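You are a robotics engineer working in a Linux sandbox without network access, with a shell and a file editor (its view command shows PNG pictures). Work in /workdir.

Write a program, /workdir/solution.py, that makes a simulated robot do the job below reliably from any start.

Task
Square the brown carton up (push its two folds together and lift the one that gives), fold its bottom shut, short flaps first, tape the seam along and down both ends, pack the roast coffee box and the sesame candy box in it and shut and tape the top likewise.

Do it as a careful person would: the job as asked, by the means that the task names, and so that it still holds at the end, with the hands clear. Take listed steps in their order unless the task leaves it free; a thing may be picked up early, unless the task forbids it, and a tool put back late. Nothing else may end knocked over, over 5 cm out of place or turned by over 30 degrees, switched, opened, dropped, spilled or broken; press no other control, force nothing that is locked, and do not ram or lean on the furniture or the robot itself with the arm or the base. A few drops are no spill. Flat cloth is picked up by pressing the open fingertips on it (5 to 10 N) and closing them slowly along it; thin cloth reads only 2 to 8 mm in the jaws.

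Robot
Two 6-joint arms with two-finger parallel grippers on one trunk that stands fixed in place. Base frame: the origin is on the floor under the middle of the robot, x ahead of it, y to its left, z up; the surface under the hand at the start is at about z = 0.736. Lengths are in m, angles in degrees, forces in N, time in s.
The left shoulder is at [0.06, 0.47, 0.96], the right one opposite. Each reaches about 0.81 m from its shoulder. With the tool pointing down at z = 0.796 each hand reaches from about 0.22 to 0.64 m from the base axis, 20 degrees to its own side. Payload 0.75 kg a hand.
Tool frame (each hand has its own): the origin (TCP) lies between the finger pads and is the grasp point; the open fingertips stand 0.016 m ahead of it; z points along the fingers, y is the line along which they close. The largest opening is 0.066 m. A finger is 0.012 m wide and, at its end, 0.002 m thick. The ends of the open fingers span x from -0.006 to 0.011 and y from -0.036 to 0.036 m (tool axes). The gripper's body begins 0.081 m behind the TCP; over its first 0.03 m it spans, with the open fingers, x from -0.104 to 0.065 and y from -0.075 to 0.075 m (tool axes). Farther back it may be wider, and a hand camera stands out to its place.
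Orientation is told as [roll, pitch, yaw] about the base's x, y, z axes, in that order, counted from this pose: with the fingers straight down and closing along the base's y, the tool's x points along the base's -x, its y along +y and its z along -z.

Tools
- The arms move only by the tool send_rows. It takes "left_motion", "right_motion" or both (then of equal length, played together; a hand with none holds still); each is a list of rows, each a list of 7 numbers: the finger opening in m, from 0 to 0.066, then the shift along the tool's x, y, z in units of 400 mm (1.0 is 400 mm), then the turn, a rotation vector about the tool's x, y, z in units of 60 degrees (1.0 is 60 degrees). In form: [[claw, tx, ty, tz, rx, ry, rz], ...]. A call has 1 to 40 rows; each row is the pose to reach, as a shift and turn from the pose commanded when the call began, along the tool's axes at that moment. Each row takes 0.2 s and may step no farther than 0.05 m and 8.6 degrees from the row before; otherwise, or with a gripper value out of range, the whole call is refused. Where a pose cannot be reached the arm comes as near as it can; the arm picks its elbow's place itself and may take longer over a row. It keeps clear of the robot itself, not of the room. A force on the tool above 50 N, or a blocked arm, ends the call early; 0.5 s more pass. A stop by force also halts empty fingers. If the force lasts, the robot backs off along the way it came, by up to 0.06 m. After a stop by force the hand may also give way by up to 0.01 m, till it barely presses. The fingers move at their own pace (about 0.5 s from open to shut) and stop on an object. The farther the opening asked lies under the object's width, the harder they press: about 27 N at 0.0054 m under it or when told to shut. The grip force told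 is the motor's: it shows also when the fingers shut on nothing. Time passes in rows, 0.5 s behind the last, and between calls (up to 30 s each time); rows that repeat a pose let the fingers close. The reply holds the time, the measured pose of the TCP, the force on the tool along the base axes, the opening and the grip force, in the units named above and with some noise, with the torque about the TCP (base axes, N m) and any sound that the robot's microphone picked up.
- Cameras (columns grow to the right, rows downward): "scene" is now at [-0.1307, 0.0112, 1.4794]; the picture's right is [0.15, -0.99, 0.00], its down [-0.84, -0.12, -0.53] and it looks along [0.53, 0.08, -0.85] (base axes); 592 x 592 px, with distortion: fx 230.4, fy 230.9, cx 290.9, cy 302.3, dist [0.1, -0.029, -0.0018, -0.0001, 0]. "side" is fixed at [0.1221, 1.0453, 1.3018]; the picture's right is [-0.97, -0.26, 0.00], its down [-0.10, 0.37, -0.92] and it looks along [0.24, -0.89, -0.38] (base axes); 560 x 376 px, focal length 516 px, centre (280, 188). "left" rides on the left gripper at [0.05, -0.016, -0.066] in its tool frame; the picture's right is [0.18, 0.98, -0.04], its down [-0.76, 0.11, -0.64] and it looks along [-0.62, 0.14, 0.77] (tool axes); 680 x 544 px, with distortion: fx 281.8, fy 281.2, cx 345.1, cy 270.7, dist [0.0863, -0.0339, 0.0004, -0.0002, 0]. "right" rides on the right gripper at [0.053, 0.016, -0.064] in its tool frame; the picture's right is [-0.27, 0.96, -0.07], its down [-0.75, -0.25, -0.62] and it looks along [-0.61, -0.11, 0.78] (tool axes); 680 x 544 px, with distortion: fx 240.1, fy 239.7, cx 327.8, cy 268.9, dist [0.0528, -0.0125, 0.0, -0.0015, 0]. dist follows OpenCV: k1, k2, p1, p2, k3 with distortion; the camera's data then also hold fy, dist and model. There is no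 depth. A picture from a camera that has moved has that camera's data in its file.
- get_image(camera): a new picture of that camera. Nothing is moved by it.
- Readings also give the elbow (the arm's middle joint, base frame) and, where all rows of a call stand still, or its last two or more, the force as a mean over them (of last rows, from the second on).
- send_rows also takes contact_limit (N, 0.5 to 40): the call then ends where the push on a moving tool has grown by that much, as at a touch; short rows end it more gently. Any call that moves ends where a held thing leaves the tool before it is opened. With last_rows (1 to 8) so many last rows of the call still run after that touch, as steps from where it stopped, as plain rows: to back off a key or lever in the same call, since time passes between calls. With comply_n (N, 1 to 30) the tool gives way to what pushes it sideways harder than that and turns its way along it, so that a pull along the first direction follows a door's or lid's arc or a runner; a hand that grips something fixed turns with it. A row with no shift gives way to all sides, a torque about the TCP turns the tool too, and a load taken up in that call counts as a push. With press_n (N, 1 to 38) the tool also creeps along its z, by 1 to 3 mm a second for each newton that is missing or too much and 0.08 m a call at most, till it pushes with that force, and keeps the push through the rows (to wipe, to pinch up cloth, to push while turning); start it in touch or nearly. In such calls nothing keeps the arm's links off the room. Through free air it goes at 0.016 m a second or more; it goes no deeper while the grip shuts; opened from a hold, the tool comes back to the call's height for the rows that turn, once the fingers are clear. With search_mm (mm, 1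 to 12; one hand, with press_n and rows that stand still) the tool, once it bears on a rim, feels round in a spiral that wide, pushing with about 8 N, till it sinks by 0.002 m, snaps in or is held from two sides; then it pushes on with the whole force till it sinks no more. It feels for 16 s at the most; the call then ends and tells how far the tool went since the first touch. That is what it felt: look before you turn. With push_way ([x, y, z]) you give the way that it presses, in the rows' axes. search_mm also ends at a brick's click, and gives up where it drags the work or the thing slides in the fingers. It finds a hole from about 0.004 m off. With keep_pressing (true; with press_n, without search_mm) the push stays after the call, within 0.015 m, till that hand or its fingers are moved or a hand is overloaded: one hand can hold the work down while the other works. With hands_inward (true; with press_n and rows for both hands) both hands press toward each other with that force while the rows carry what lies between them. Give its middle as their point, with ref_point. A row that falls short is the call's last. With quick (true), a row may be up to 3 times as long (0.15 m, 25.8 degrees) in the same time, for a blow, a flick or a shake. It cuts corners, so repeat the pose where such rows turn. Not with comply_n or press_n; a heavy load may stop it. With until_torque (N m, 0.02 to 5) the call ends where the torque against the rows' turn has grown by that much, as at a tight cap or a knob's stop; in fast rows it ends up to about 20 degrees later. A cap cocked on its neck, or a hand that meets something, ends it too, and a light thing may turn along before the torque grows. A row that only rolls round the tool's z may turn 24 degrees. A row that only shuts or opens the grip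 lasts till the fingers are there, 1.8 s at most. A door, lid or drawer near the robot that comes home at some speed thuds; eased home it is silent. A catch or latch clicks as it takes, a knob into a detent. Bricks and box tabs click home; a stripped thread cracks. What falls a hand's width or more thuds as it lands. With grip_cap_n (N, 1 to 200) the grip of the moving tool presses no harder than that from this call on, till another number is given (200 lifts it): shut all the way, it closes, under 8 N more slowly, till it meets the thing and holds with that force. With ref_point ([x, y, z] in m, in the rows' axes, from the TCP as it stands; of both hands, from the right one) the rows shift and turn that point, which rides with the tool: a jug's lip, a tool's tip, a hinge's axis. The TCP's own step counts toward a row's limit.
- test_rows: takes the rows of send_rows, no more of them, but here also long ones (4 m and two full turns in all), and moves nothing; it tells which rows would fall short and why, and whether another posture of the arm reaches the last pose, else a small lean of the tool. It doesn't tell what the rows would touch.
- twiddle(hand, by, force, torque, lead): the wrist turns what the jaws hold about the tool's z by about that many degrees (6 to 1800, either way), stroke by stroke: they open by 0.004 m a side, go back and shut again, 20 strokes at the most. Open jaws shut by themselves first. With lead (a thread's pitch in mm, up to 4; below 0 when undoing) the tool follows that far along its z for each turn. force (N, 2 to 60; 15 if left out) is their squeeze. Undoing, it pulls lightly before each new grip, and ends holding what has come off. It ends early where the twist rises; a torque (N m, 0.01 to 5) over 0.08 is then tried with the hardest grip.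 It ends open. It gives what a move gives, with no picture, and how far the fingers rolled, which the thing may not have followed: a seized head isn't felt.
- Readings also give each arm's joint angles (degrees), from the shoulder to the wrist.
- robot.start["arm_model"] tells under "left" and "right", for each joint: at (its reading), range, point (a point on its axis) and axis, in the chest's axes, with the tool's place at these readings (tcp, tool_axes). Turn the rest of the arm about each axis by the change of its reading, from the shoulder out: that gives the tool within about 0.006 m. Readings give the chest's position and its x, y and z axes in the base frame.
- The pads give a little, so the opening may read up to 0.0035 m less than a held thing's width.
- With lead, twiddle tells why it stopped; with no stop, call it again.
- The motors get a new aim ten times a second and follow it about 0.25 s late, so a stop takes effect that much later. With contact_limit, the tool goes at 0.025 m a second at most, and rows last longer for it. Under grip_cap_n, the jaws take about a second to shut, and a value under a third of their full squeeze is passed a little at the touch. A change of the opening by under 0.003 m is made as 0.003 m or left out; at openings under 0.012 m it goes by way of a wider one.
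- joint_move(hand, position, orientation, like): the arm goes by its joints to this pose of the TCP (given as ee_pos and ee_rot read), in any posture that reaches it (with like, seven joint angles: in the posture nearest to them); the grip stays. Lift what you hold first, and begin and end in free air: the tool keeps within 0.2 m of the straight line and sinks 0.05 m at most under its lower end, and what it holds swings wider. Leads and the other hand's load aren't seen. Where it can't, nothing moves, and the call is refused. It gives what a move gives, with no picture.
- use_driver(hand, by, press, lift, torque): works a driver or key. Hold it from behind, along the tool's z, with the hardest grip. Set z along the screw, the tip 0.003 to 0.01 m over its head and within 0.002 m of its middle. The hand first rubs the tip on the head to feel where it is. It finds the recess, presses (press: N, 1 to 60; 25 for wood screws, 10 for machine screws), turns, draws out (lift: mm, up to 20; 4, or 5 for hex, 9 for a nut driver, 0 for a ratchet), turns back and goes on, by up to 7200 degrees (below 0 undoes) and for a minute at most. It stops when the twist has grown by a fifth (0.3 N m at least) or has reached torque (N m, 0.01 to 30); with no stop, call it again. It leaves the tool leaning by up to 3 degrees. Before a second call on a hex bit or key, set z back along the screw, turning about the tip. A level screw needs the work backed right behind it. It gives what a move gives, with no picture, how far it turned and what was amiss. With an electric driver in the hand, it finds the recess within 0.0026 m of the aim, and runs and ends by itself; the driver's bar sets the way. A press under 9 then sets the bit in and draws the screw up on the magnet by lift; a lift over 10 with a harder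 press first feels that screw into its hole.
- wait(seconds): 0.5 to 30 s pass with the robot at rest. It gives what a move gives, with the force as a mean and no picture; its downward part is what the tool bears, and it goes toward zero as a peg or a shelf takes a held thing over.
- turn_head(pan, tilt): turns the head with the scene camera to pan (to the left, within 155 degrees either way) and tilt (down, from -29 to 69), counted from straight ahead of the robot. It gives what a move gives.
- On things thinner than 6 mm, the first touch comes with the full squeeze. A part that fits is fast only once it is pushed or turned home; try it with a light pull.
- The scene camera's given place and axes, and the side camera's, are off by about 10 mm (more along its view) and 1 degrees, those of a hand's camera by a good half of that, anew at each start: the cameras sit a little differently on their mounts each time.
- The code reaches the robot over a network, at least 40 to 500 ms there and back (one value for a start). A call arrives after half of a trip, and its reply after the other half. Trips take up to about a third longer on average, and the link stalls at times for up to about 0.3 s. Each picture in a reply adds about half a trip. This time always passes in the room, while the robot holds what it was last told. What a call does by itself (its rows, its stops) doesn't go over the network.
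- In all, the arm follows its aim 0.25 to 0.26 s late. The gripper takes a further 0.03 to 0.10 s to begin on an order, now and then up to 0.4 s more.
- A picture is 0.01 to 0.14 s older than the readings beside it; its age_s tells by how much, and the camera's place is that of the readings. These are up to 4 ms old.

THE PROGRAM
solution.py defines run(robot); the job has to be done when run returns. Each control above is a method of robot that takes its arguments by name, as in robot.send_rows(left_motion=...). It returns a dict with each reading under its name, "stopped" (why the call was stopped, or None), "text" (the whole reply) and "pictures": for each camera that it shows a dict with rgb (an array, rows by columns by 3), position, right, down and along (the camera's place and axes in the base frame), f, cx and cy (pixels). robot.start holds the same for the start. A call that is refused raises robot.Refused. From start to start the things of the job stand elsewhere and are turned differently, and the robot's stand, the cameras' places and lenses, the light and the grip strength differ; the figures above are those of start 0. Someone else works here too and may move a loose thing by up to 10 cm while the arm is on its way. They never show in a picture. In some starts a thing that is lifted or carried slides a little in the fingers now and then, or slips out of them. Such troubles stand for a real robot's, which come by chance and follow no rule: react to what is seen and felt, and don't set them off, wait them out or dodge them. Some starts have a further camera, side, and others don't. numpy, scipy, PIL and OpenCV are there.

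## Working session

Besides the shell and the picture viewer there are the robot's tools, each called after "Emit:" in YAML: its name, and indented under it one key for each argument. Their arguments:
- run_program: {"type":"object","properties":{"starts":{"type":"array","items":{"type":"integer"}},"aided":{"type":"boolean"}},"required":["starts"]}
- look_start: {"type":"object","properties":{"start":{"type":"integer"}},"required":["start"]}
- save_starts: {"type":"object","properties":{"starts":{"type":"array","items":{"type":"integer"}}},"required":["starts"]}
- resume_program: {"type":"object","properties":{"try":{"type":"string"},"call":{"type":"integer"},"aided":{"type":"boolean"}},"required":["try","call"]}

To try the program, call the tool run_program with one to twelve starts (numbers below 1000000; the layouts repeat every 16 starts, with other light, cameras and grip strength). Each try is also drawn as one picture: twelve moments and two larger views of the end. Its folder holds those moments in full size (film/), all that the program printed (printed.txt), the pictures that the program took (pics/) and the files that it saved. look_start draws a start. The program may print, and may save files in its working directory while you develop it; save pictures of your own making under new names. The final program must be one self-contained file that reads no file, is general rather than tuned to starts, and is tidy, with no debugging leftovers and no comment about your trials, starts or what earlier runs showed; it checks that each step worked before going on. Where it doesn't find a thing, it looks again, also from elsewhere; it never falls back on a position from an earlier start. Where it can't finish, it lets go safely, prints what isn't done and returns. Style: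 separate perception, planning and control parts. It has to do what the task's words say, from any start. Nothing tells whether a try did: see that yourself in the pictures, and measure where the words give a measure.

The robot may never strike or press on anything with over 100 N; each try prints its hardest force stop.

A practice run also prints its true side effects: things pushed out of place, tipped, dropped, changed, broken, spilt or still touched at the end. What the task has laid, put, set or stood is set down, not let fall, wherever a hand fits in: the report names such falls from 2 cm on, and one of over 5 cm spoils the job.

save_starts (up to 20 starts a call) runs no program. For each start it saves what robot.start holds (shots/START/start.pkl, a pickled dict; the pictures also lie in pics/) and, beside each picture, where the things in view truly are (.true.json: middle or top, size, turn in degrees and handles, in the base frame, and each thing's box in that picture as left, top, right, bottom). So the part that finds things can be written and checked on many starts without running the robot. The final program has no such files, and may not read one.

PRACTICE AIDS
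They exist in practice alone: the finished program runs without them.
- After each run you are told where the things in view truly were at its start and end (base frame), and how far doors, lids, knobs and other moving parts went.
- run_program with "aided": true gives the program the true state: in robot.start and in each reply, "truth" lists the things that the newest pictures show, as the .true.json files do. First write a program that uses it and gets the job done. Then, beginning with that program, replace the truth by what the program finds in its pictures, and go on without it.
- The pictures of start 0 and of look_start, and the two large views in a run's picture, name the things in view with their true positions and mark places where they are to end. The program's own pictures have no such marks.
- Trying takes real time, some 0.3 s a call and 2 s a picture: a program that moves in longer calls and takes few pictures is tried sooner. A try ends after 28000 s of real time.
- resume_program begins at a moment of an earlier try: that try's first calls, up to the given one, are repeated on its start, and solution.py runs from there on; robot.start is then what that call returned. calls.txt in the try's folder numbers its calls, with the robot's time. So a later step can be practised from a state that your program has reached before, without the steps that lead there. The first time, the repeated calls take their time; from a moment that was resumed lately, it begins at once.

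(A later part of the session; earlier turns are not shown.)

```bash
cd /workdir && ls . dev src runs | head -150
```

```text
.:
dev
pics
runs
shots
solution.py
src
start0
view

dev:
__pycache__
ba.py
cal1.pkl
cal13.pkl
calstudy.py
cam.py
coll.py
ctl.py
dry.py
fitmodel.py
fitmodel2.py
fitsag.py
handview.py
kin.py
mkcal.py
mont.py
roller.py
steps.py
stiff.py

runs:
002_start0
003_start0
004_start1
004_start13
005_start1
006_start1
007_start1
008_start1
009_start1
010_start1
011_start1
012_start1
013_start1
014_start1
015_start1
016_start1
017_start1
018_start1
019_start1
020_start1
021_start1
022_start1
023_start1
024_start1
025_start1
026_start1
027_start1
028_start1
029_start1
030_start1
031_start1
032_start1
033_start1
034_start1
035_start1
036_start1
037_start1

src:
__pycache__
a_geometry.py
```

```bash
cd /workdir && cat solution.py && cat dev/ctl.py
```

```text
import sys; sys.path.insert(0,'/workdir/dev')
from steps import *
def run(robot):
    g=begin(robot,1,'036_start1/state_over.pkl'); N=g.x['N']; H=g.x['H']; S=g.x['S']; u=S[:3,0]; R=g.R
    R.weight=4.1; R.com=apply(inverse(H),(0.005,0,0.027)); R.point=apply(inverse(H),ROLLER)
    P=lambda x,z,phi:S@gun((x,0.007,z),-X,phi)@H
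    def at(): return apply(inverse(S)@R.pose,R.point)
    def see(t): print(t,g.n); scene(g,t); shot(g,'left','l'+t); shot(g,'right','r'+t)
    e=0.114+RR
    g.go(right=[P(0.145,-0.06,0),P(e,-0.06,0)],speed=0.06); g.go(rf=-3*u,lf=-20*Z+2*u); g.go(rf=-6*u,lf=-20*Z+4*u)
    for z in(-0.04,-0.02,0): g.go(right=P(e,z,0),speed=0.03)
    g.save('wall',S=S,N=N,H=H)
    for z in(0.004,0.008,0.012,0.016):
        g.go(right=P(e,z,0),rf=-4*u,speed=0.03)
        if at()[0]<0.105: break
    g.go(right=P(min(0.105,at()[0]),RR,0),rf=-8*Z,lf=-20*Z); see('edge')
    g.go(right=P(0.06,RR,0),speed=0.03); g.go(right=P(0.02,RR,5),speed=0.03,rf=-12*Z); see('along'); g.save('along',S=S,N=N,H=H)
    g.go(lf=0*Z); g.go(shift(0,0,0.03)@g.L.aim); st(g,'lifted')
    A=lambda z:lean(S,(-0.02,0.06,z),0,42,Y)
    g.go(S@shift(0,0.13,0.02)@inverse(S)@g.L.aim,lg=0); g.jump('left',A(0.05)@shift(0,0,-0.03)); g.go([A(0.02),A(0.003)],speed=0.06); g.go(lf=-15*Z); st(g,'aside')
    for x,phi in((-0.03,25),(-0.08,45),(-0.11,60)): g.go(right=P(x,RR,phi),speed=0.04,rf=-6*Z)
    see('near'); g.save('near',S=S,N=N,H=H)
    g.go(right=P(-e,0.004,65),rf=-2*Z,speed=0.03); g.go(right=P(-e,-0.004,68),rf=4*u,lf=-15*Z-3*u,speed=0.03)
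    for z in(-0.02,-0.04,-0.055): g.go(right=P(-e,z,72),rf=6*u,speed=0.03)
    see('down'); st(g,'down'); g.save('down',S=S,N=N,H=H)
"""experimental control layer"""
import sys; sys.path.insert(0,'/workdir/src')
from a_geometry import *
import pickle
np.set_printoptions(precision=3,suppress=True,linewidth=200)
COMP=np.array([0.9,0.3,0.3,1.1,0.5,4])
SAG=np.array([.75,.165,.2,.8,.35,2.5]); F0=np.array([.25,.06,.28,.15,.1,.37]); F1=np.array([.1,.107,.11,.15,.05,0])
class Arm:
    def __init__(s,name,start,cal):
        s.name=name; s.kin=Kinematics(start['arm_model'][name],start['chest position'])
        s.trunk=cal['trunk']; s.off=cal[name]['off']; s.camfix=cal[name]['cam']
        s.sag=np.array([0,0.16,0.22,0.8,0.4,0]); s.fric=np.array([.2,.7,.5,.1,.1,.37]); s.way=np.zeros(6)
        s.read(start); s.cmd=s.kin.tool(s.q); s.qc=s.q.copy(); s.qa=s.q.copy(); s.grip=min(0.066,start[name+'_finger_gap']); s.bias=np.zeros(6); s.push=np.zeros(3)
    weight=0; com=np.zeros(3); point=np.zeros(3)
    def order(s,q,way,F):
        J=s.kin.jacobian(q); R=s.kin.tool(q)[:3,:3]; W=-s.weight*Z; own=s.kin.weight_torques(q); own[5]=0
        load=own+J.T@(np.r_[W,np.cross(R@s.com,W)]-np.r_[F,np.cross(R@s.point,F)])
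        return q-SAG*load+(F0+F1*abs(load))*way+s.bias
    def read(s,r):
        n=s.name; qr=np.delete(r[n+'_joint angles'],2); s.q=qr
        s.gap=r[n+'_finger_gap']; s.force=np.array(r[n+'_ft_force']); s.torque=np.array(r[n+'_ft_torque'])
    def true(s,q): return s.trunk@s.kin.tool(q+s.off)
    @property
    def pose(s): return s.true(s.q)
    @property
    def aim(s): return s.true(s.qa)
    def solve(s,T,near=None):
        q=s.kin.solve(inverse(s.trunk)@T,None if near is None else near+s.off)
        if q is None: raise Failure(f'{s.name} cannot reach {T[:3,3]} z={T[:3,2]}')
        return q-s.off
class Rig:
    def __init__(s,robot,cal,start=None):
        s.robot=robot; s.arms={h:Arm(h,start or robot.start,cal) for h in HANDS}; s.L=s.arms['left']; s.R=s.arms['right']; s.log=[]; s.n=0; s.truth=robot.start.get('truth')
    def save(s,name,**extra):
        pickle.dump((s.arms,s.n,extra),open(f'state_{name}.pkl','wb')); print('SAVED',name,'call',s.n)
    def load(s,f):
        s.arms,s.n,extra=pickle.load(open(f,'rb')); s.L=s.arms['left']; s.R=s.arms['right']; return extra
    def call(s,name,**kw):
        r=getattr(s.robot,name)(**kw); s.n+=1; s.truth=r.get('truth')
        if 'left_ee_pos' in r:
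            for a in s.arms.values(): a.read(r); s.log.append((s.n,a.name,a.qc.copy(),a.qa.copy(),a.q.copy(),a.way.copy(),a.force,a.torque))
            ex={k:v for k,v in r.items() if not k.startswith(('stopped in','left_','right_','chest','head','left joints','right joints')) and k not in('stops so far','text','time_s','truth','pictures') and v}
            if ex: print('  !',s.n,ex)
        return r
    def pic(s,*cams):
        return [s.call('get_image',camera=c)['pictures'][c] for c in cams]
    def wait(s,t=0.5): return s.call('wait',seconds=t)
    def thing(s,name):
        t=[t for t in s.truth if t['name']==name]; return t[0] if t else None
    def angles(s): return ' '.join(f"{''.join(w[0] for w in t['name'].split()[2:])}={t['now']:.0f}" for t in sorted(s.truth,key=lambda t:t['name']) if 'now' in t)
    def jump(s,h,T,near=None):
        a=s.arms[h]; q=a.solve(T,near); way=np.where(abs(q-a.qa)>0.05,np.sign(q-a.qa),a.way); qc=a.order(q,way,0*Z); C=a.kin.tool(qc)
        a.qa,a.qc,a.way,a.cmd=q,qc,way,C; a.push=np.zeros(3)
        return s.call('joint_move',hand=h,position=C[:3,3].tolist(),orientation=told_angles(C).tolist(),like=np.insert(qc,2,0).tolist())
    def play(s,paths,**kw):
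        """paths: hand -> list of (pose, grip), one per row"""
        n=max(len(p) for p in paths.values()); plan={}
        for h,p in paths.items():
            a=s.arms[h]; p=list(p)+[p[-1]]*(n-len(p)); q=a.qa; way=a.way; out=[]
            for T,g,F in p:
                q2=a.solve(T,q); way=np.clip(way+(q2-q)/0.15,-1,1); q=q2
                a.push=F; out.append((q,a.order(q,way,F),way,g))
            plan[h]=out
        for i in range(0,n,40):
            rows={}
            for h,out in plan.items():
                a=s.arms[h]; inv=inverse(a.cmd); R=[]
                for q,qc,way,g in out[i:i+40]:
                    C=a.kin.tool(qc); d=inv@C
                    R.append([float(g)]+(d[:3,3]/0.4).tolist()+(Rotation.from_matrix(d[:3,:3]).as_rotvec(degrees=True)/60).tolist())
                rows[h+'_motion']=R; a.qa,a.qc,a.way,a.cmd,a.grip=q,qc,way,C,g
            r=s.call('send_rows',**rows,**kw)
            if r['stopped']:
                for h in HANDS:
                    a=s.arms[h]; a.qa=a.q.copy(); a.qc=a.q.copy(); a.cmd=read_pose(r[h+'_ee_pos'],r[h+'_ee_rot']); a.push=np.zeros(3)
                return r
        return r
    def seg(s,A,B,speed=0.15,turn=25):
        return max(1,int(np.ceil(max(norm(B[:3,3]-A[:3,3])/(speed*0.2),norm(rotation_between(A,B))/(turn*0.2))-1e-6)))
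    def go(s,left=None,right=None,speed=0.12,turn=25,lg=None,rg=None,hold=0,lf=None,rf=None,**kw):
        W={h:(w if isinstance(w,list) else [w]) for h,w in(('left',left),('right',right)) if w is not None}
        G={'left':lg,'right':rg}; F={'left':lf,'right':rf}
        for h in HANDS:
            if (G[h] is not None or F[h] is not None) and h not in W: W[h]=[s.arms[h].aim]
        n=max(len(w) for w in W.values()); W={h:[s.arms[h].aim]+w+[w[-1]]*(n-len(w)) for h,w in W.items()}; P={h:[] for h in W}
        for i in range(n):
            k=max(s.seg(w[i],w[i+1],speed,turn) for w in W.values())
            for h,w in W.items(): P[h]+=[(blend(w[i],w[i+1],(j+1)/k),s.arms[h].grip if G[h] is None else G[h]) for j in range(k)]
        for h in P:
            f0=getattr(s.arms[h],'push',np.zeros(3)); f1=f0 if F[h] is None else np.array(F[h],float); m=max(1,int(norm(f1-f0)/3)); P[h]+=[P[h][-1]]*(m-len(P[h]))
            P[h]=[(T,g,f0+(f1-f0)*min(1,(i+1)/m)) for i,(T,g) in enumerate(P[h])]
        return s.play({h:p+[p[-1]]*hold for h,p in P.items()},**kw)
    def firm(s,left=None,right=None,most=8,again=0,**kw):
        """one call a waypoint, making up for the joints' give"""
        W={h:(w if isinstance(w,list) else [w]) for h,w in(('left',left),('right',right)) if w is not None}
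        for i in range(max(len(w) for w in W.values())+again):
            s.go(**{h:w[min(i,len(w)-1)] for h,w in W.items()},**kw)
            for h in W:
                a=s.arms[h]; b=a.bias+0.8*(a.qa-a.q); F=np.linalg.lstsq(a.kin.jacobian(a.q)[:3].T,b/COMP,rcond=None)[0]; a.bias=b*min(1,most/(norm(F)+1e-9))
    def ease(s,*hands,keep=0):
        for h in hands or HANDS:
            a=s.arms[h]; a.push=a.push+np.linalg.lstsq(a.kin.jacobian(a.q)[:3].T,a.bias/COMP,rcond=None)[0]*keep; a.bias=np.zeros(6)
    def err(s): return ' '.join(f"{h[0]}e{((a.pose-a.aim)[:3,3]*1e3).round().astype(int)}" for h,a in s.arms.items())
    def tell(s,tag=''):
        print(tag,s.n,'|',' | '.join(f"{h[0]} p{a.pose[:3,3]} e{((a.pose-a.aim)[:3,3]*1e3).round(0)} F{a.force.round(0)} g{a.gap*1e3:.1f}" for h,a in s.arms.items()),'|',s.angles())
def tip(p,z,x=None,y=None): return frame(p,z,x,y)@shift(0,0,-0.016)

def begin(robot,k=1,state=None):
    g=Rig(robot,pickle.load(open(f'/workdir/dev/cal{k}.pkl','rb')),pickle.load(open(f'/workdir/shots/{k}/start.pkl','rb')))
    g.x=g.load('/workdir/runs/'+state) if state else {}
    import atexit; atexit.register(lambda:pickle.dump(g.log,open('log.pkl','wb')))
    return g
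def brief(t): return t and (t['centre'],t['yaw'],t.get('tilt'))
def campose(p):
    R=np.c_[p['right'],p['down'],p['along']]; u,_,v=np.linalg.svd(R); return pose(p['position'],u@v)
def shot(g,h,name):
    """picture with true camera pose saved"""
    p=g.pic(h)[0]; a=g.arms[h]; T=a.pose@a.camfix
    p=dict(p,position=T[:3,3],right=T[:3,0],down=T[:3,1],along=T[:3,2],tool=a.pose,truth=g.truth)
    pickle.dump(p,open(f'shot_{name}.pkl','wb')); cv2.imwrite(f'shot_{name}.png',p['rgb'][:,:,::-1]); return p
def look(g,h,cam,target,up,name=None,v=(-0.3,0,1)):
    a=g.arms[h]; R=frame((0,0,0),np.array(target)-cam,x=np.array(up,float))@frame((0,0,0),v,x=X).T
    T=shift(*cam)@R@shift(-0.052,0.016 if h=='left' else -0.016,0.065); g.jump(h,T)
    if name: return shot(g,h,name)
def scene(g,name,cam='scene'):
    p=g.pic(cam)[0]; pickle.dump(dict(p,truth=g.truth),open(f'shot_{name}.pkl','wb')); cv2.imwrite(f'shot_{name}.png',p['rgb'][:,:,::-1]); return p
def gunrel(g,H,tag=''):
    """H: tool pose in gun frame"""
    g.pic('scene'); t=g.thing('red tape gun')
    if not t: g.pic('right'); t=g.thing('red tape gun')
    I=H@inverse(g.R.pose); c=apply(I,t['centre'])-[0,0,0.029]; h=apply(I,t['handles'][0])-[-0.094,-0.017,0.029]
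    print(tag,g.n,'gun dev centre',(c*1e3).round(0),'handle',(h*1e3).round(0),'tilt',t['tilt'],'F',g.R.force.round(1),'T',g.R.torque.round(2),'gap',round(g.R.gap*1e3,1),'dq',(g.R.q-g.R.qa).round(1))
def standing(g,zt=0.7427):
    """upside-down carton from truth: frame at centre on table (x along front wall), theta, corners"""
    g.pic('scene'); t=g.thing('brown carton'); w=g.thing('brown carton left wall') or g.thing('brown carton right wall'); th=w['now']
    F=shift(*t['centre'][:2],zt)@turn_z(t['yaw'])@shift(0,0.002); e=0.15*np.array([cos(th),sin(th),0])
    return F@shift(*e/2),th,apply(F,[-0.11*X,0.11*X,0.11*X+e,-0.11*X+e])
def flap(g,name):
    """hinge frame: x inward, z up"""
    t=g.thing('brown carton '+name+' flap'); a=unit(t['axis']); p=np.array(t['pivot']); p=p+a*((t['centre']-p)@a)
    return frame(p,Z,x=np.cross(a,Z))
def onflap(F,ang,r,out=0.006,y=0): return apply(F@turn_y(ang),(-out,y,r))
```

```bash
cd /workdir && cat dev/steps.py && cat src/a_geometry.py && cat dev/dry.py
```

```text
from ctl import *
zt=0.7427
def st(g,tag): scene(g,tag); print(tag,g.n,g.angles(),brief(g.thing('brown carton')),g.L.force.round().astype(int),g.R.force.round().astype(int),g.err())
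def lean(S,p,a,b,x): return S@tip(p,(-np.tan(np.radians(a)),-np.tan(np.radians(b)),-1),x=x)@shift(-0.0025)
def pinch(S,th,s,p,y=0.01): return S@shift(s*0.11)@turn_z(th-90)@frame((s*0.002,y,0.087),(0,-sin(p),-cos(p)),x=-Y)
def lying(C,th): return C@shift(0.075*cos(th),0,0.004+0.075*sin(th))@turn_x(90)
def open_up(g,C):
    u=C[:3,0]
    def K(s,x,z,t): return C@tip((x,0,z),(-s*sin(t),0,-cos(t)),x=-Y)@shift(-0.0025)
    def A(th,d=0,t=38): return K(1,0.11+0.15*cos(th)+0.0016+d,0.004+0.15*sin(th)-0.0012+0.0025*sin(th),t)
    g.jump('left',K(-1,-0.13,0.06,38)); g.jump('right',K(1,0.28,0.06,38))
    g.go(K(-1,-0.125,0.003,38),A(2,0.012),speed=0.06,lg=0,rg=0)
    g.go(K(-1,-0.1116,0.003,38),A(2),speed=0.03)
    g.go(lf=5*u,rf=-5*u); g.go(right=shift(0,0,0.02)@A(2),speed=0.03)
    for F in(11,14,17,20,24):
        g.go(lf=F*u,rf=-F*u)
        if g.thing('brown carton back wall')['now']<176: break
    g.go(K(-1,-0.1116,0.004,44),[A(t) for t in(20,30,40)],speed=0.04,lf=6*u,rf=-6*u)
    g.go(right=[A(th,0,45) for th in(50,60,70,80,88)],speed=0.06,lf=1*u,rf=-1*u); g.go(rf=-6*Z)
    g.go([K(-1,-0.14,0.01,44),K(-1,-0.2,0.15,60)],speed=0.12,lf=0*u,lg=0.045); st(g,'pressed')
    T=pinch(lying(C,88),88,-1,28)
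    g.jump('left',shift(0,0.1,0.03)@T@shift(0,0,-0.08)); g.go([T@shift(0,0,-0.08),T],speed=0.1); g.go(lg=0,hold=2)
    g.go([pinch(lying(C,t),t,-1,28) for t in(80,72)],[A(t,0,45) for t in(80,72)],rf=0*Z,speed=0.05)
    g.go(right=shift(0,-0.08,0.04)@g.R.aim); st(g,'roff'); T=pinch(lying(C,72),72,1,38)
    g.jump('right',shift(0,-0.1,0.03)@T@shift(0,0,-0.08)); g.go(right=[T@shift(0,0,-0.08),T],speed=0.1,rg=0.045); g.go(rg=0,hold=2); st(g,'pinched')
def stand_up(g,C,x=0.37,yaw=-25):
    def both(W,p=(28,38),**k): g.go([pinch(S,th,-1,p[0]) for S,th in W],[pinch(S,th,1,p[1]) for S,th in W],**k)
    A=lying(C,72); B=shift(0.355,0,zt+0.127)@turn_z(-80)
    both([(shift(0,0,z)@blend(A,B,f),72) for f,z in((0.05,0.03),(0.3,0.055),(0.6,0.05),(0.85,0.035),(1,0.015))],speed=0.1); both([(B,72)],speed=0.04); st(g,'down')
    g.go(rg=0.014,hold=2); both([(B,72)],(28,-25)); g.go(rg=0,hold=2); p=(28,-25); up=shift(0,0,0.006)
    E=shift(x,0,zt+0.127); st(g,'pivot')
    both([(up@B,72),(up@E@turn_z(-75),100),(up@E@turn_z(-72),126)],p); g.wait(15); st(g,'over')
    both([(up@E@turn_z(-50),105),(up@E@turn_z(yaw),90),(E@turn_z(yaw),90)],p,speed=0.08); st(g,'yawed'); g.save('yawed')
    g.go(lg=0.04,rg=0.04,hold=3); st(g,'free')
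    return E@turn_z(yaw)
def fold(g,S):
    """S at long hinge height; both short flaps pinched"""
    def Ls(a,r,v=0.0): return lean(S,(-0.112+0.034+r*sin(a)-0.003*cos(a),v,-0.004+r*cos(a)+0.003*sin(a)),0,12,-Y)
    def Rs(a,r,v=-0.01): return lean(S,(0.112-r*sin(a)+0.004*cos(a),v,-0.004+r*cos(a)+0.004*sin(a)),20+a/20,-45+a/4,-Y)
    g.go(rg=0.03,hold=1); g.go(right=shift(0,0,0.06)@g.R.aim); g.go(right=shift(0,0,0.05)@Rs(-15,0.05),rg=0)
    g.firm(right=[Rs(a,0.05-a/7500) for a in(-15,10,30,50,70,90,105,112)],speed=0.05); st(g,'far')
    g.go(lg=0.02,hold=1); g.go(Ls(-10,0.045),lg=0.066,speed=0.05)
    g.firm([Ls(a,0.045) for a in(10,30,50,70,90,100)],speed=0.05); st(g,'shorts'); g.save('shorts',S=S)
def fold2(g,S):
    def Rs(a,r,v=-0.01): return lean(S,(0.112-r*sin(a)+0.004*cos(a),v,-0.004+r*cos(a)+0.004*sin(a)),20+a/20,-45+a/4,-Y)
    g.firm(lean(S,(0,0.015,-0.011),0,16,-Y),speed=0.03,again=1); st(g,'centred'); g.ease('right')
    g.go(right=[Rs(95,0.035),shift(0,0,0.03)@Rs(85,0.02),lean(S,(0.14,-0.04,0.09),15,-45,-Y),lean(S,(0.1,-0.12,0.09),10,-55,-Y)],speed=0.08); st(g,'taken')
    def Rl(b,r=0.058): return lean(S,(0.015,-0.077+r*sin(b)-0.005*cos(b),r*cos(b)+0.007*sin(b)),0,-55,-Y)
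    g.go(right=[Rl(-25),Rl(-2)],speed=0.06); g.save('wedged',S=S)
def fold3(g,S):
    def Rl(b,r=0.058): return lean(S,(0.015-b/3000,-0.077+0.005+r*sin(b)-0.005*cos(b),r*cos(b)+0.007*sin(b)),0,-55+b/9,-Y)
    W=g.L.aim; v=S[:3,1]
    g.go(W,Rl(6),lf=-2*v,rf=2*v-2*Z)
    g.firm(W,[Rl(b) for b in(12,20,30,45,60)],speed=0.04,most=6); st(g,'long60')
    g.firm(W,[Rl(75,0.055),Rl(90,0.052)],speed=0.04,most=6,lf=0*Z,rf=-4*Z); st(g,'long90')
    g.ease(keep=1); g.go(lf=0*Z,rf=-14*Z); st(g,'eased')
    g.go([lean(S,(0,0.02,0.04),0,16,-Y),lean(S,(-0.04,0.04,0.1),-10,22,-Y)],lg=0.04,speed=0.08); st(g,'leftout'); g.save('one',S=S)
    def Ll(b,r): return lean(S,(-0.05,0.077+0.004-r*sin(b)+0.002*cos(b)-0.033,r*cos(b)+0.005*sin(b)),-35,0,-X)
    g.go(shift(0,0,0.05)@Ll(-20,0.055),lg=0.066,turn=35); g.go(Ll(-20,0.055))
    g.firm([Ll(b,0.055) for b in(-2,8,18,30,45)],speed=0.05,most=7); st(g,'second45')
    g.firm([Ll(60,0.052),Ll(75,0.048),Ll(90,0.044)],speed=0.05,most=9); st(g,'second90'); g.ease(keep=1); g.go(lf=-22*Z); st(g,'both')
    g.go(right=shift(0,-0.1,0.05)@g.R.aim,rf=0*Z); st(g,'held')
ROLLER=np.array([0.1405,-0.051,0.029]); RR=0.0122
def gun(p,d,phi):
    d=unit(d); return frame(p,np.cross(Z,d),x=-(cos(phi)*Z+sin(phi)*d))@shift(*-ROLLER)
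import cv2
import numpy as np
from scipy.ndimage import map_coordinates
from scipy.optimize import least_squares
from scipy.spatial.transform import Rotation

# ----------------------------------------------------------------------------
# Geometry: poses are 4x4 matrices, lengths in metres, angles in degrees
# ----------------------------------------------------------------------------

X, Y, Z = np.eye(3)
HANDS = ("left", "right")
TOOL_DOWN = np.diag([-1.0, 1.0, -1.0])


def sin(angle):
    return np.sin(np.radians(angle))


def cos(angle):
    return np.cos(np.radians(angle))


def atan2(y, x):
    return np.degrees(np.arctan2(y, x))


def acos(value):
    return np.degrees(np.arccos(np.clip(value, -1.0, 1.0)))


def wrap(angle, period=360.0):
    return (angle + period / 2) % period - period / 2


def norm(vector):
    return np.linalg.norm(vector, axis=-1)


def unit(vector):
    vector = np.asarray(vector, float)
    return vector / np.maximum(norm(vector)[..., None], 1e-12)


def pose(position=(0, 0, 0), axes=np.eye(3)):
    matrix = np.eye(4)
    matrix[:3, :3] = axes
    matrix[:3, 3] = position
    return matrix


def shift(x=0.0, y=0.0, z=0.0):
    return pose((x, y, z))


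def turn_x(angle):
    c, s = cos(angle), sin(angle)
    return np.array([[1, 0, 0, 0], [0, c, -s, 0], [0, s, c, 0], [0, 0, 0, 1.0]])


def turn_y(angle):
    c, s = cos(angle), sin(angle)
    return np.array([[c, 0, s, 0], [0, 1, 0, 0], [-s, 0, c, 0], [0, 0, 0, 1.0]])


def turn_z(angle):
    c, s = cos(angle), sin(angle)
    return np.array([[c, -s, 0, 0], [s, c, 0, 0], [0, 0, 1, 0], [0, 0, 0, 1.0]])


def twist(values):
    """The pose of a shift (first three values) and a rotation vector (last three)."""
    return pose(values[:3], cv2.Rodrigues(np.radians(np.asarray(values[3:6], float)))[0])


def inverse(matrix):
    axes = matrix[:3, :3].T
    return pose(-axes @ matrix[:3, 3], axes)


def apply(matrix, points):
    return np.asarray(points, float) @ matrix[:3, :3].T + matrix[:3, 3]


def frame(position, z, x=None, y=None):
    """The pose with this z axis whose x (or y) axis is nearest to the given one."""
    z = unit(z)
    if x is None:
        x = unit(np.cross(y, z))
    y = unit(np.cross(z, x))
    return pose(position, np.c_[np.cross(y, z), y, z])


def rotation_between(a, b):
    """The rotation vector, in world axes, that turns pose a into pose b."""
    return Rotation.from_matrix(b[:3, :3] @ a[:3, :3].T).as_rotvec(degrees=True)


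def blend(a, b, share):
    axes = twist(np.r_[0, 0, 0, rotation_between(a, b) * share])[:3, :3] @ a[:3, :3]
    return pose(a[:3, 3] + share * (b[:3, 3] - a[:3, 3]), axes)


def heading(matrix):
    return atan2(matrix[1, 0], matrix[0, 0])


def read_pose(position, angles):
    return pose(position, Rotation.from_euler("xyz", angles, degrees=True).as_matrix() @ TOOL_DOWN)


def told_angles(matrix):
    return Rotation.from_matrix(matrix[:3, :3] @ TOOL_DOWN).as_euler("xyz", degrees=True)


class Failure(Exception):
    """A step of the job could not be done."""


# ----------------------------------------------------------------------------
# Arm model
# ----------------------------------------------------------------------------

class Kinematics:
    """Six-joint arm with a spherical wrist, with the link lengths that the robot tells."""

    FLANGE = pose(axes=[[0, 0, 1], [0, 1, 0], [-1, 0, 0]])

    def __init__(self, model, chest):
        points = np.array(model["point"])
        self.sign = np.sign(model["axis"][0][2])
        self.shoulder = points[1] + np.round(chest, 3)
        self.limits = np.delete(np.array(model["range"]), 2, axis=0)
        upper = points[3] - points[1]
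        self.upper = norm(upper)
        self.crank = atan2(upper @ np.cross(model["axis"][1], Z), upper[2]) - model["at"][1]
        self.fore = norm(points[5] - points[3])
        self.hand = norm(model["tcp"] - points[5])

    def links(self, q):
        """Frames at the shoulder, the elbow, the wrist (before and after its bend) and the tool."""
        shoulder = pose(self.shoulder) @ turn_z(self.sign * q[0]) @ turn_y(q[1] + self.crank - 90)
        elbow = shoulder @ shift(self.upper) @ turn_y(q[2] - self.crank)
        wrist = elbow @ shift(self.fore) @ turn_x(self.sign * q[3])
        bent = wrist @ turn_y(q[4])
        return shoulder, elbow, wrist, bent, bent @ shift(self.hand) @ turn_x(self.sign * q[5]) @ self.FLANGE

    def tool(self, q):
        return self.links(q)[4]

    def solve(self, tool, near=None):
        """Joint angles within their ranges for a tool pose, or None."""
        wrist = tool[:3, 3] - tool[:3, 2] * self.hand - self.shoulder
        span = norm(wrist)
        if span > self.upper + self.fore - 0.002:
            return None
        waist = atan2(wrist[1], wrist[0])
        lift = acos((self.upper ** 2 + span ** 2 - self.fore ** 2) / (2 * self.upper * span))
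        knee = acos((self.upper ** 2 + self.fore ** 2 - span ** 2) / (2 * self.upper * self.fore))
        shoulder = 90 - atan2(wrist[2], norm(wrist[:2])) - lift - self.crank
        elbow = 180 - knee + self.crank
        m = (turn_z(waist) @ turn_y(shoulder + elbow - 90)).T @ tool @ self.FLANGE.T
        roll, bend, spin = atan2(m[1, 0], -m[2, 0]), acos(m[0, 0]), atan2(m[0, 1], m[0, 2])
        options = [np.array([self.sign * waist, shoulder, elbow, wrap(self.sign * (roll + flip)),
                             bend * cos(flip), wrap(self.sign * (spin + flip))]) for flip in (0, 180)]
        if near is not None:
            q = min(options, key=lambda option: np.abs(wrap(option - near)).sum())
        else:
            q = options[0 if abs(roll) < 125 else 1]
        return q if np.all((q > self.limits[:, 0] + 1) & (q < self.limits[:, 1] - 1)) else None

    def joint_axes(self, links):
        shoulder, elbow, wrist, bent, _ = links
        axes = np.array([self.sign * Z, shoulder[:3, 1], shoulder[:3, 1],
                         self.sign * elbow[:3, 0], wrist[:3, 1], self.sign * bent[:3, 0]])
        return axes, np.array([link[:3, 3] for link in (shoulder, shoulder, elbow, wrist, wrist, wrist)])

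    def jacobian(self, q):
        links = self.links(q)
        axes, origins = self.joint_axes(links)
        return np.c_[np.cross(axes, links[4][:3, 3] - origins), axes].T

    def weight_torques(self, q):
        links = self.links(q)
        axes, origins = self.joint_axes(links)
        torques = np.zeros(6)
        for joints, mass, middle in ((2, 0.79, apply(links[0], (0.227, 0, 0))),
                                     (3, 0.73, apply(links[1], (0.187, 0, 0))),
                                     (6, 0.72, apply(links[4], (-0.008, 0, -0.1)))):
            lever = np.cross(middle - origins[:joints], -9.81 * mass * Z)
            torques[:joints] += (lever * axes[:joints]).sum(axis=1)
        return torques
"""dry run of an experiment: only checks reach"""
import sys,os,json; sys.path.insert(0,'/workdir/dev')
import ctl,runpy,pickle,builtins
from ctl import *
k=int(sys.argv[1]) if len(sys.argv)>1 else 1
S=pickle.load(open(f'/workdir/shots/{k}/start.pkl','rb')); S['truth']=json.load(open(f'/workdir/shots/{k}/pics/000_scene.true.json'))['things']
def call(s,name,**kw):
    s.n+=1
    for a in s.arms.values(): a.q=a.qa.copy()
    for h in HANDS:
        if h+'_motion' in kw:
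            R=np.array([[0]*7]+kw[h+'_motion']); P=[twist(np.r_[r[1:4]*.4,r[4:]*60]) for r in R]
            for A,B in zip(P,P[1:]):
                if norm((A-B)[:3,3])>0.05 or norm(rotation_between(A,B))>8.6: import traceback; sys.stderr.write(f'STEP too long call {s.n} {h} {norm((A-B)[:3,3]):.3f} {norm(rotation_between(A,B)):.1f} '+str([(os.path.basename(f.filename),f.lineno) for f in traceback.extract_stack()[1:-3]])+'\n')
    return dict(S,stopped=None)
Rig.call=call
class R: start=S
os.makedirs('/tmp/dry',exist_ok=True); os.chdir('/tmp/dry'); sys.stdout=open(os.devnull,'w')
runpy.run_path('/workdir/solution.py')['run'](R); sys.stderr.write('dry ok\n')
```

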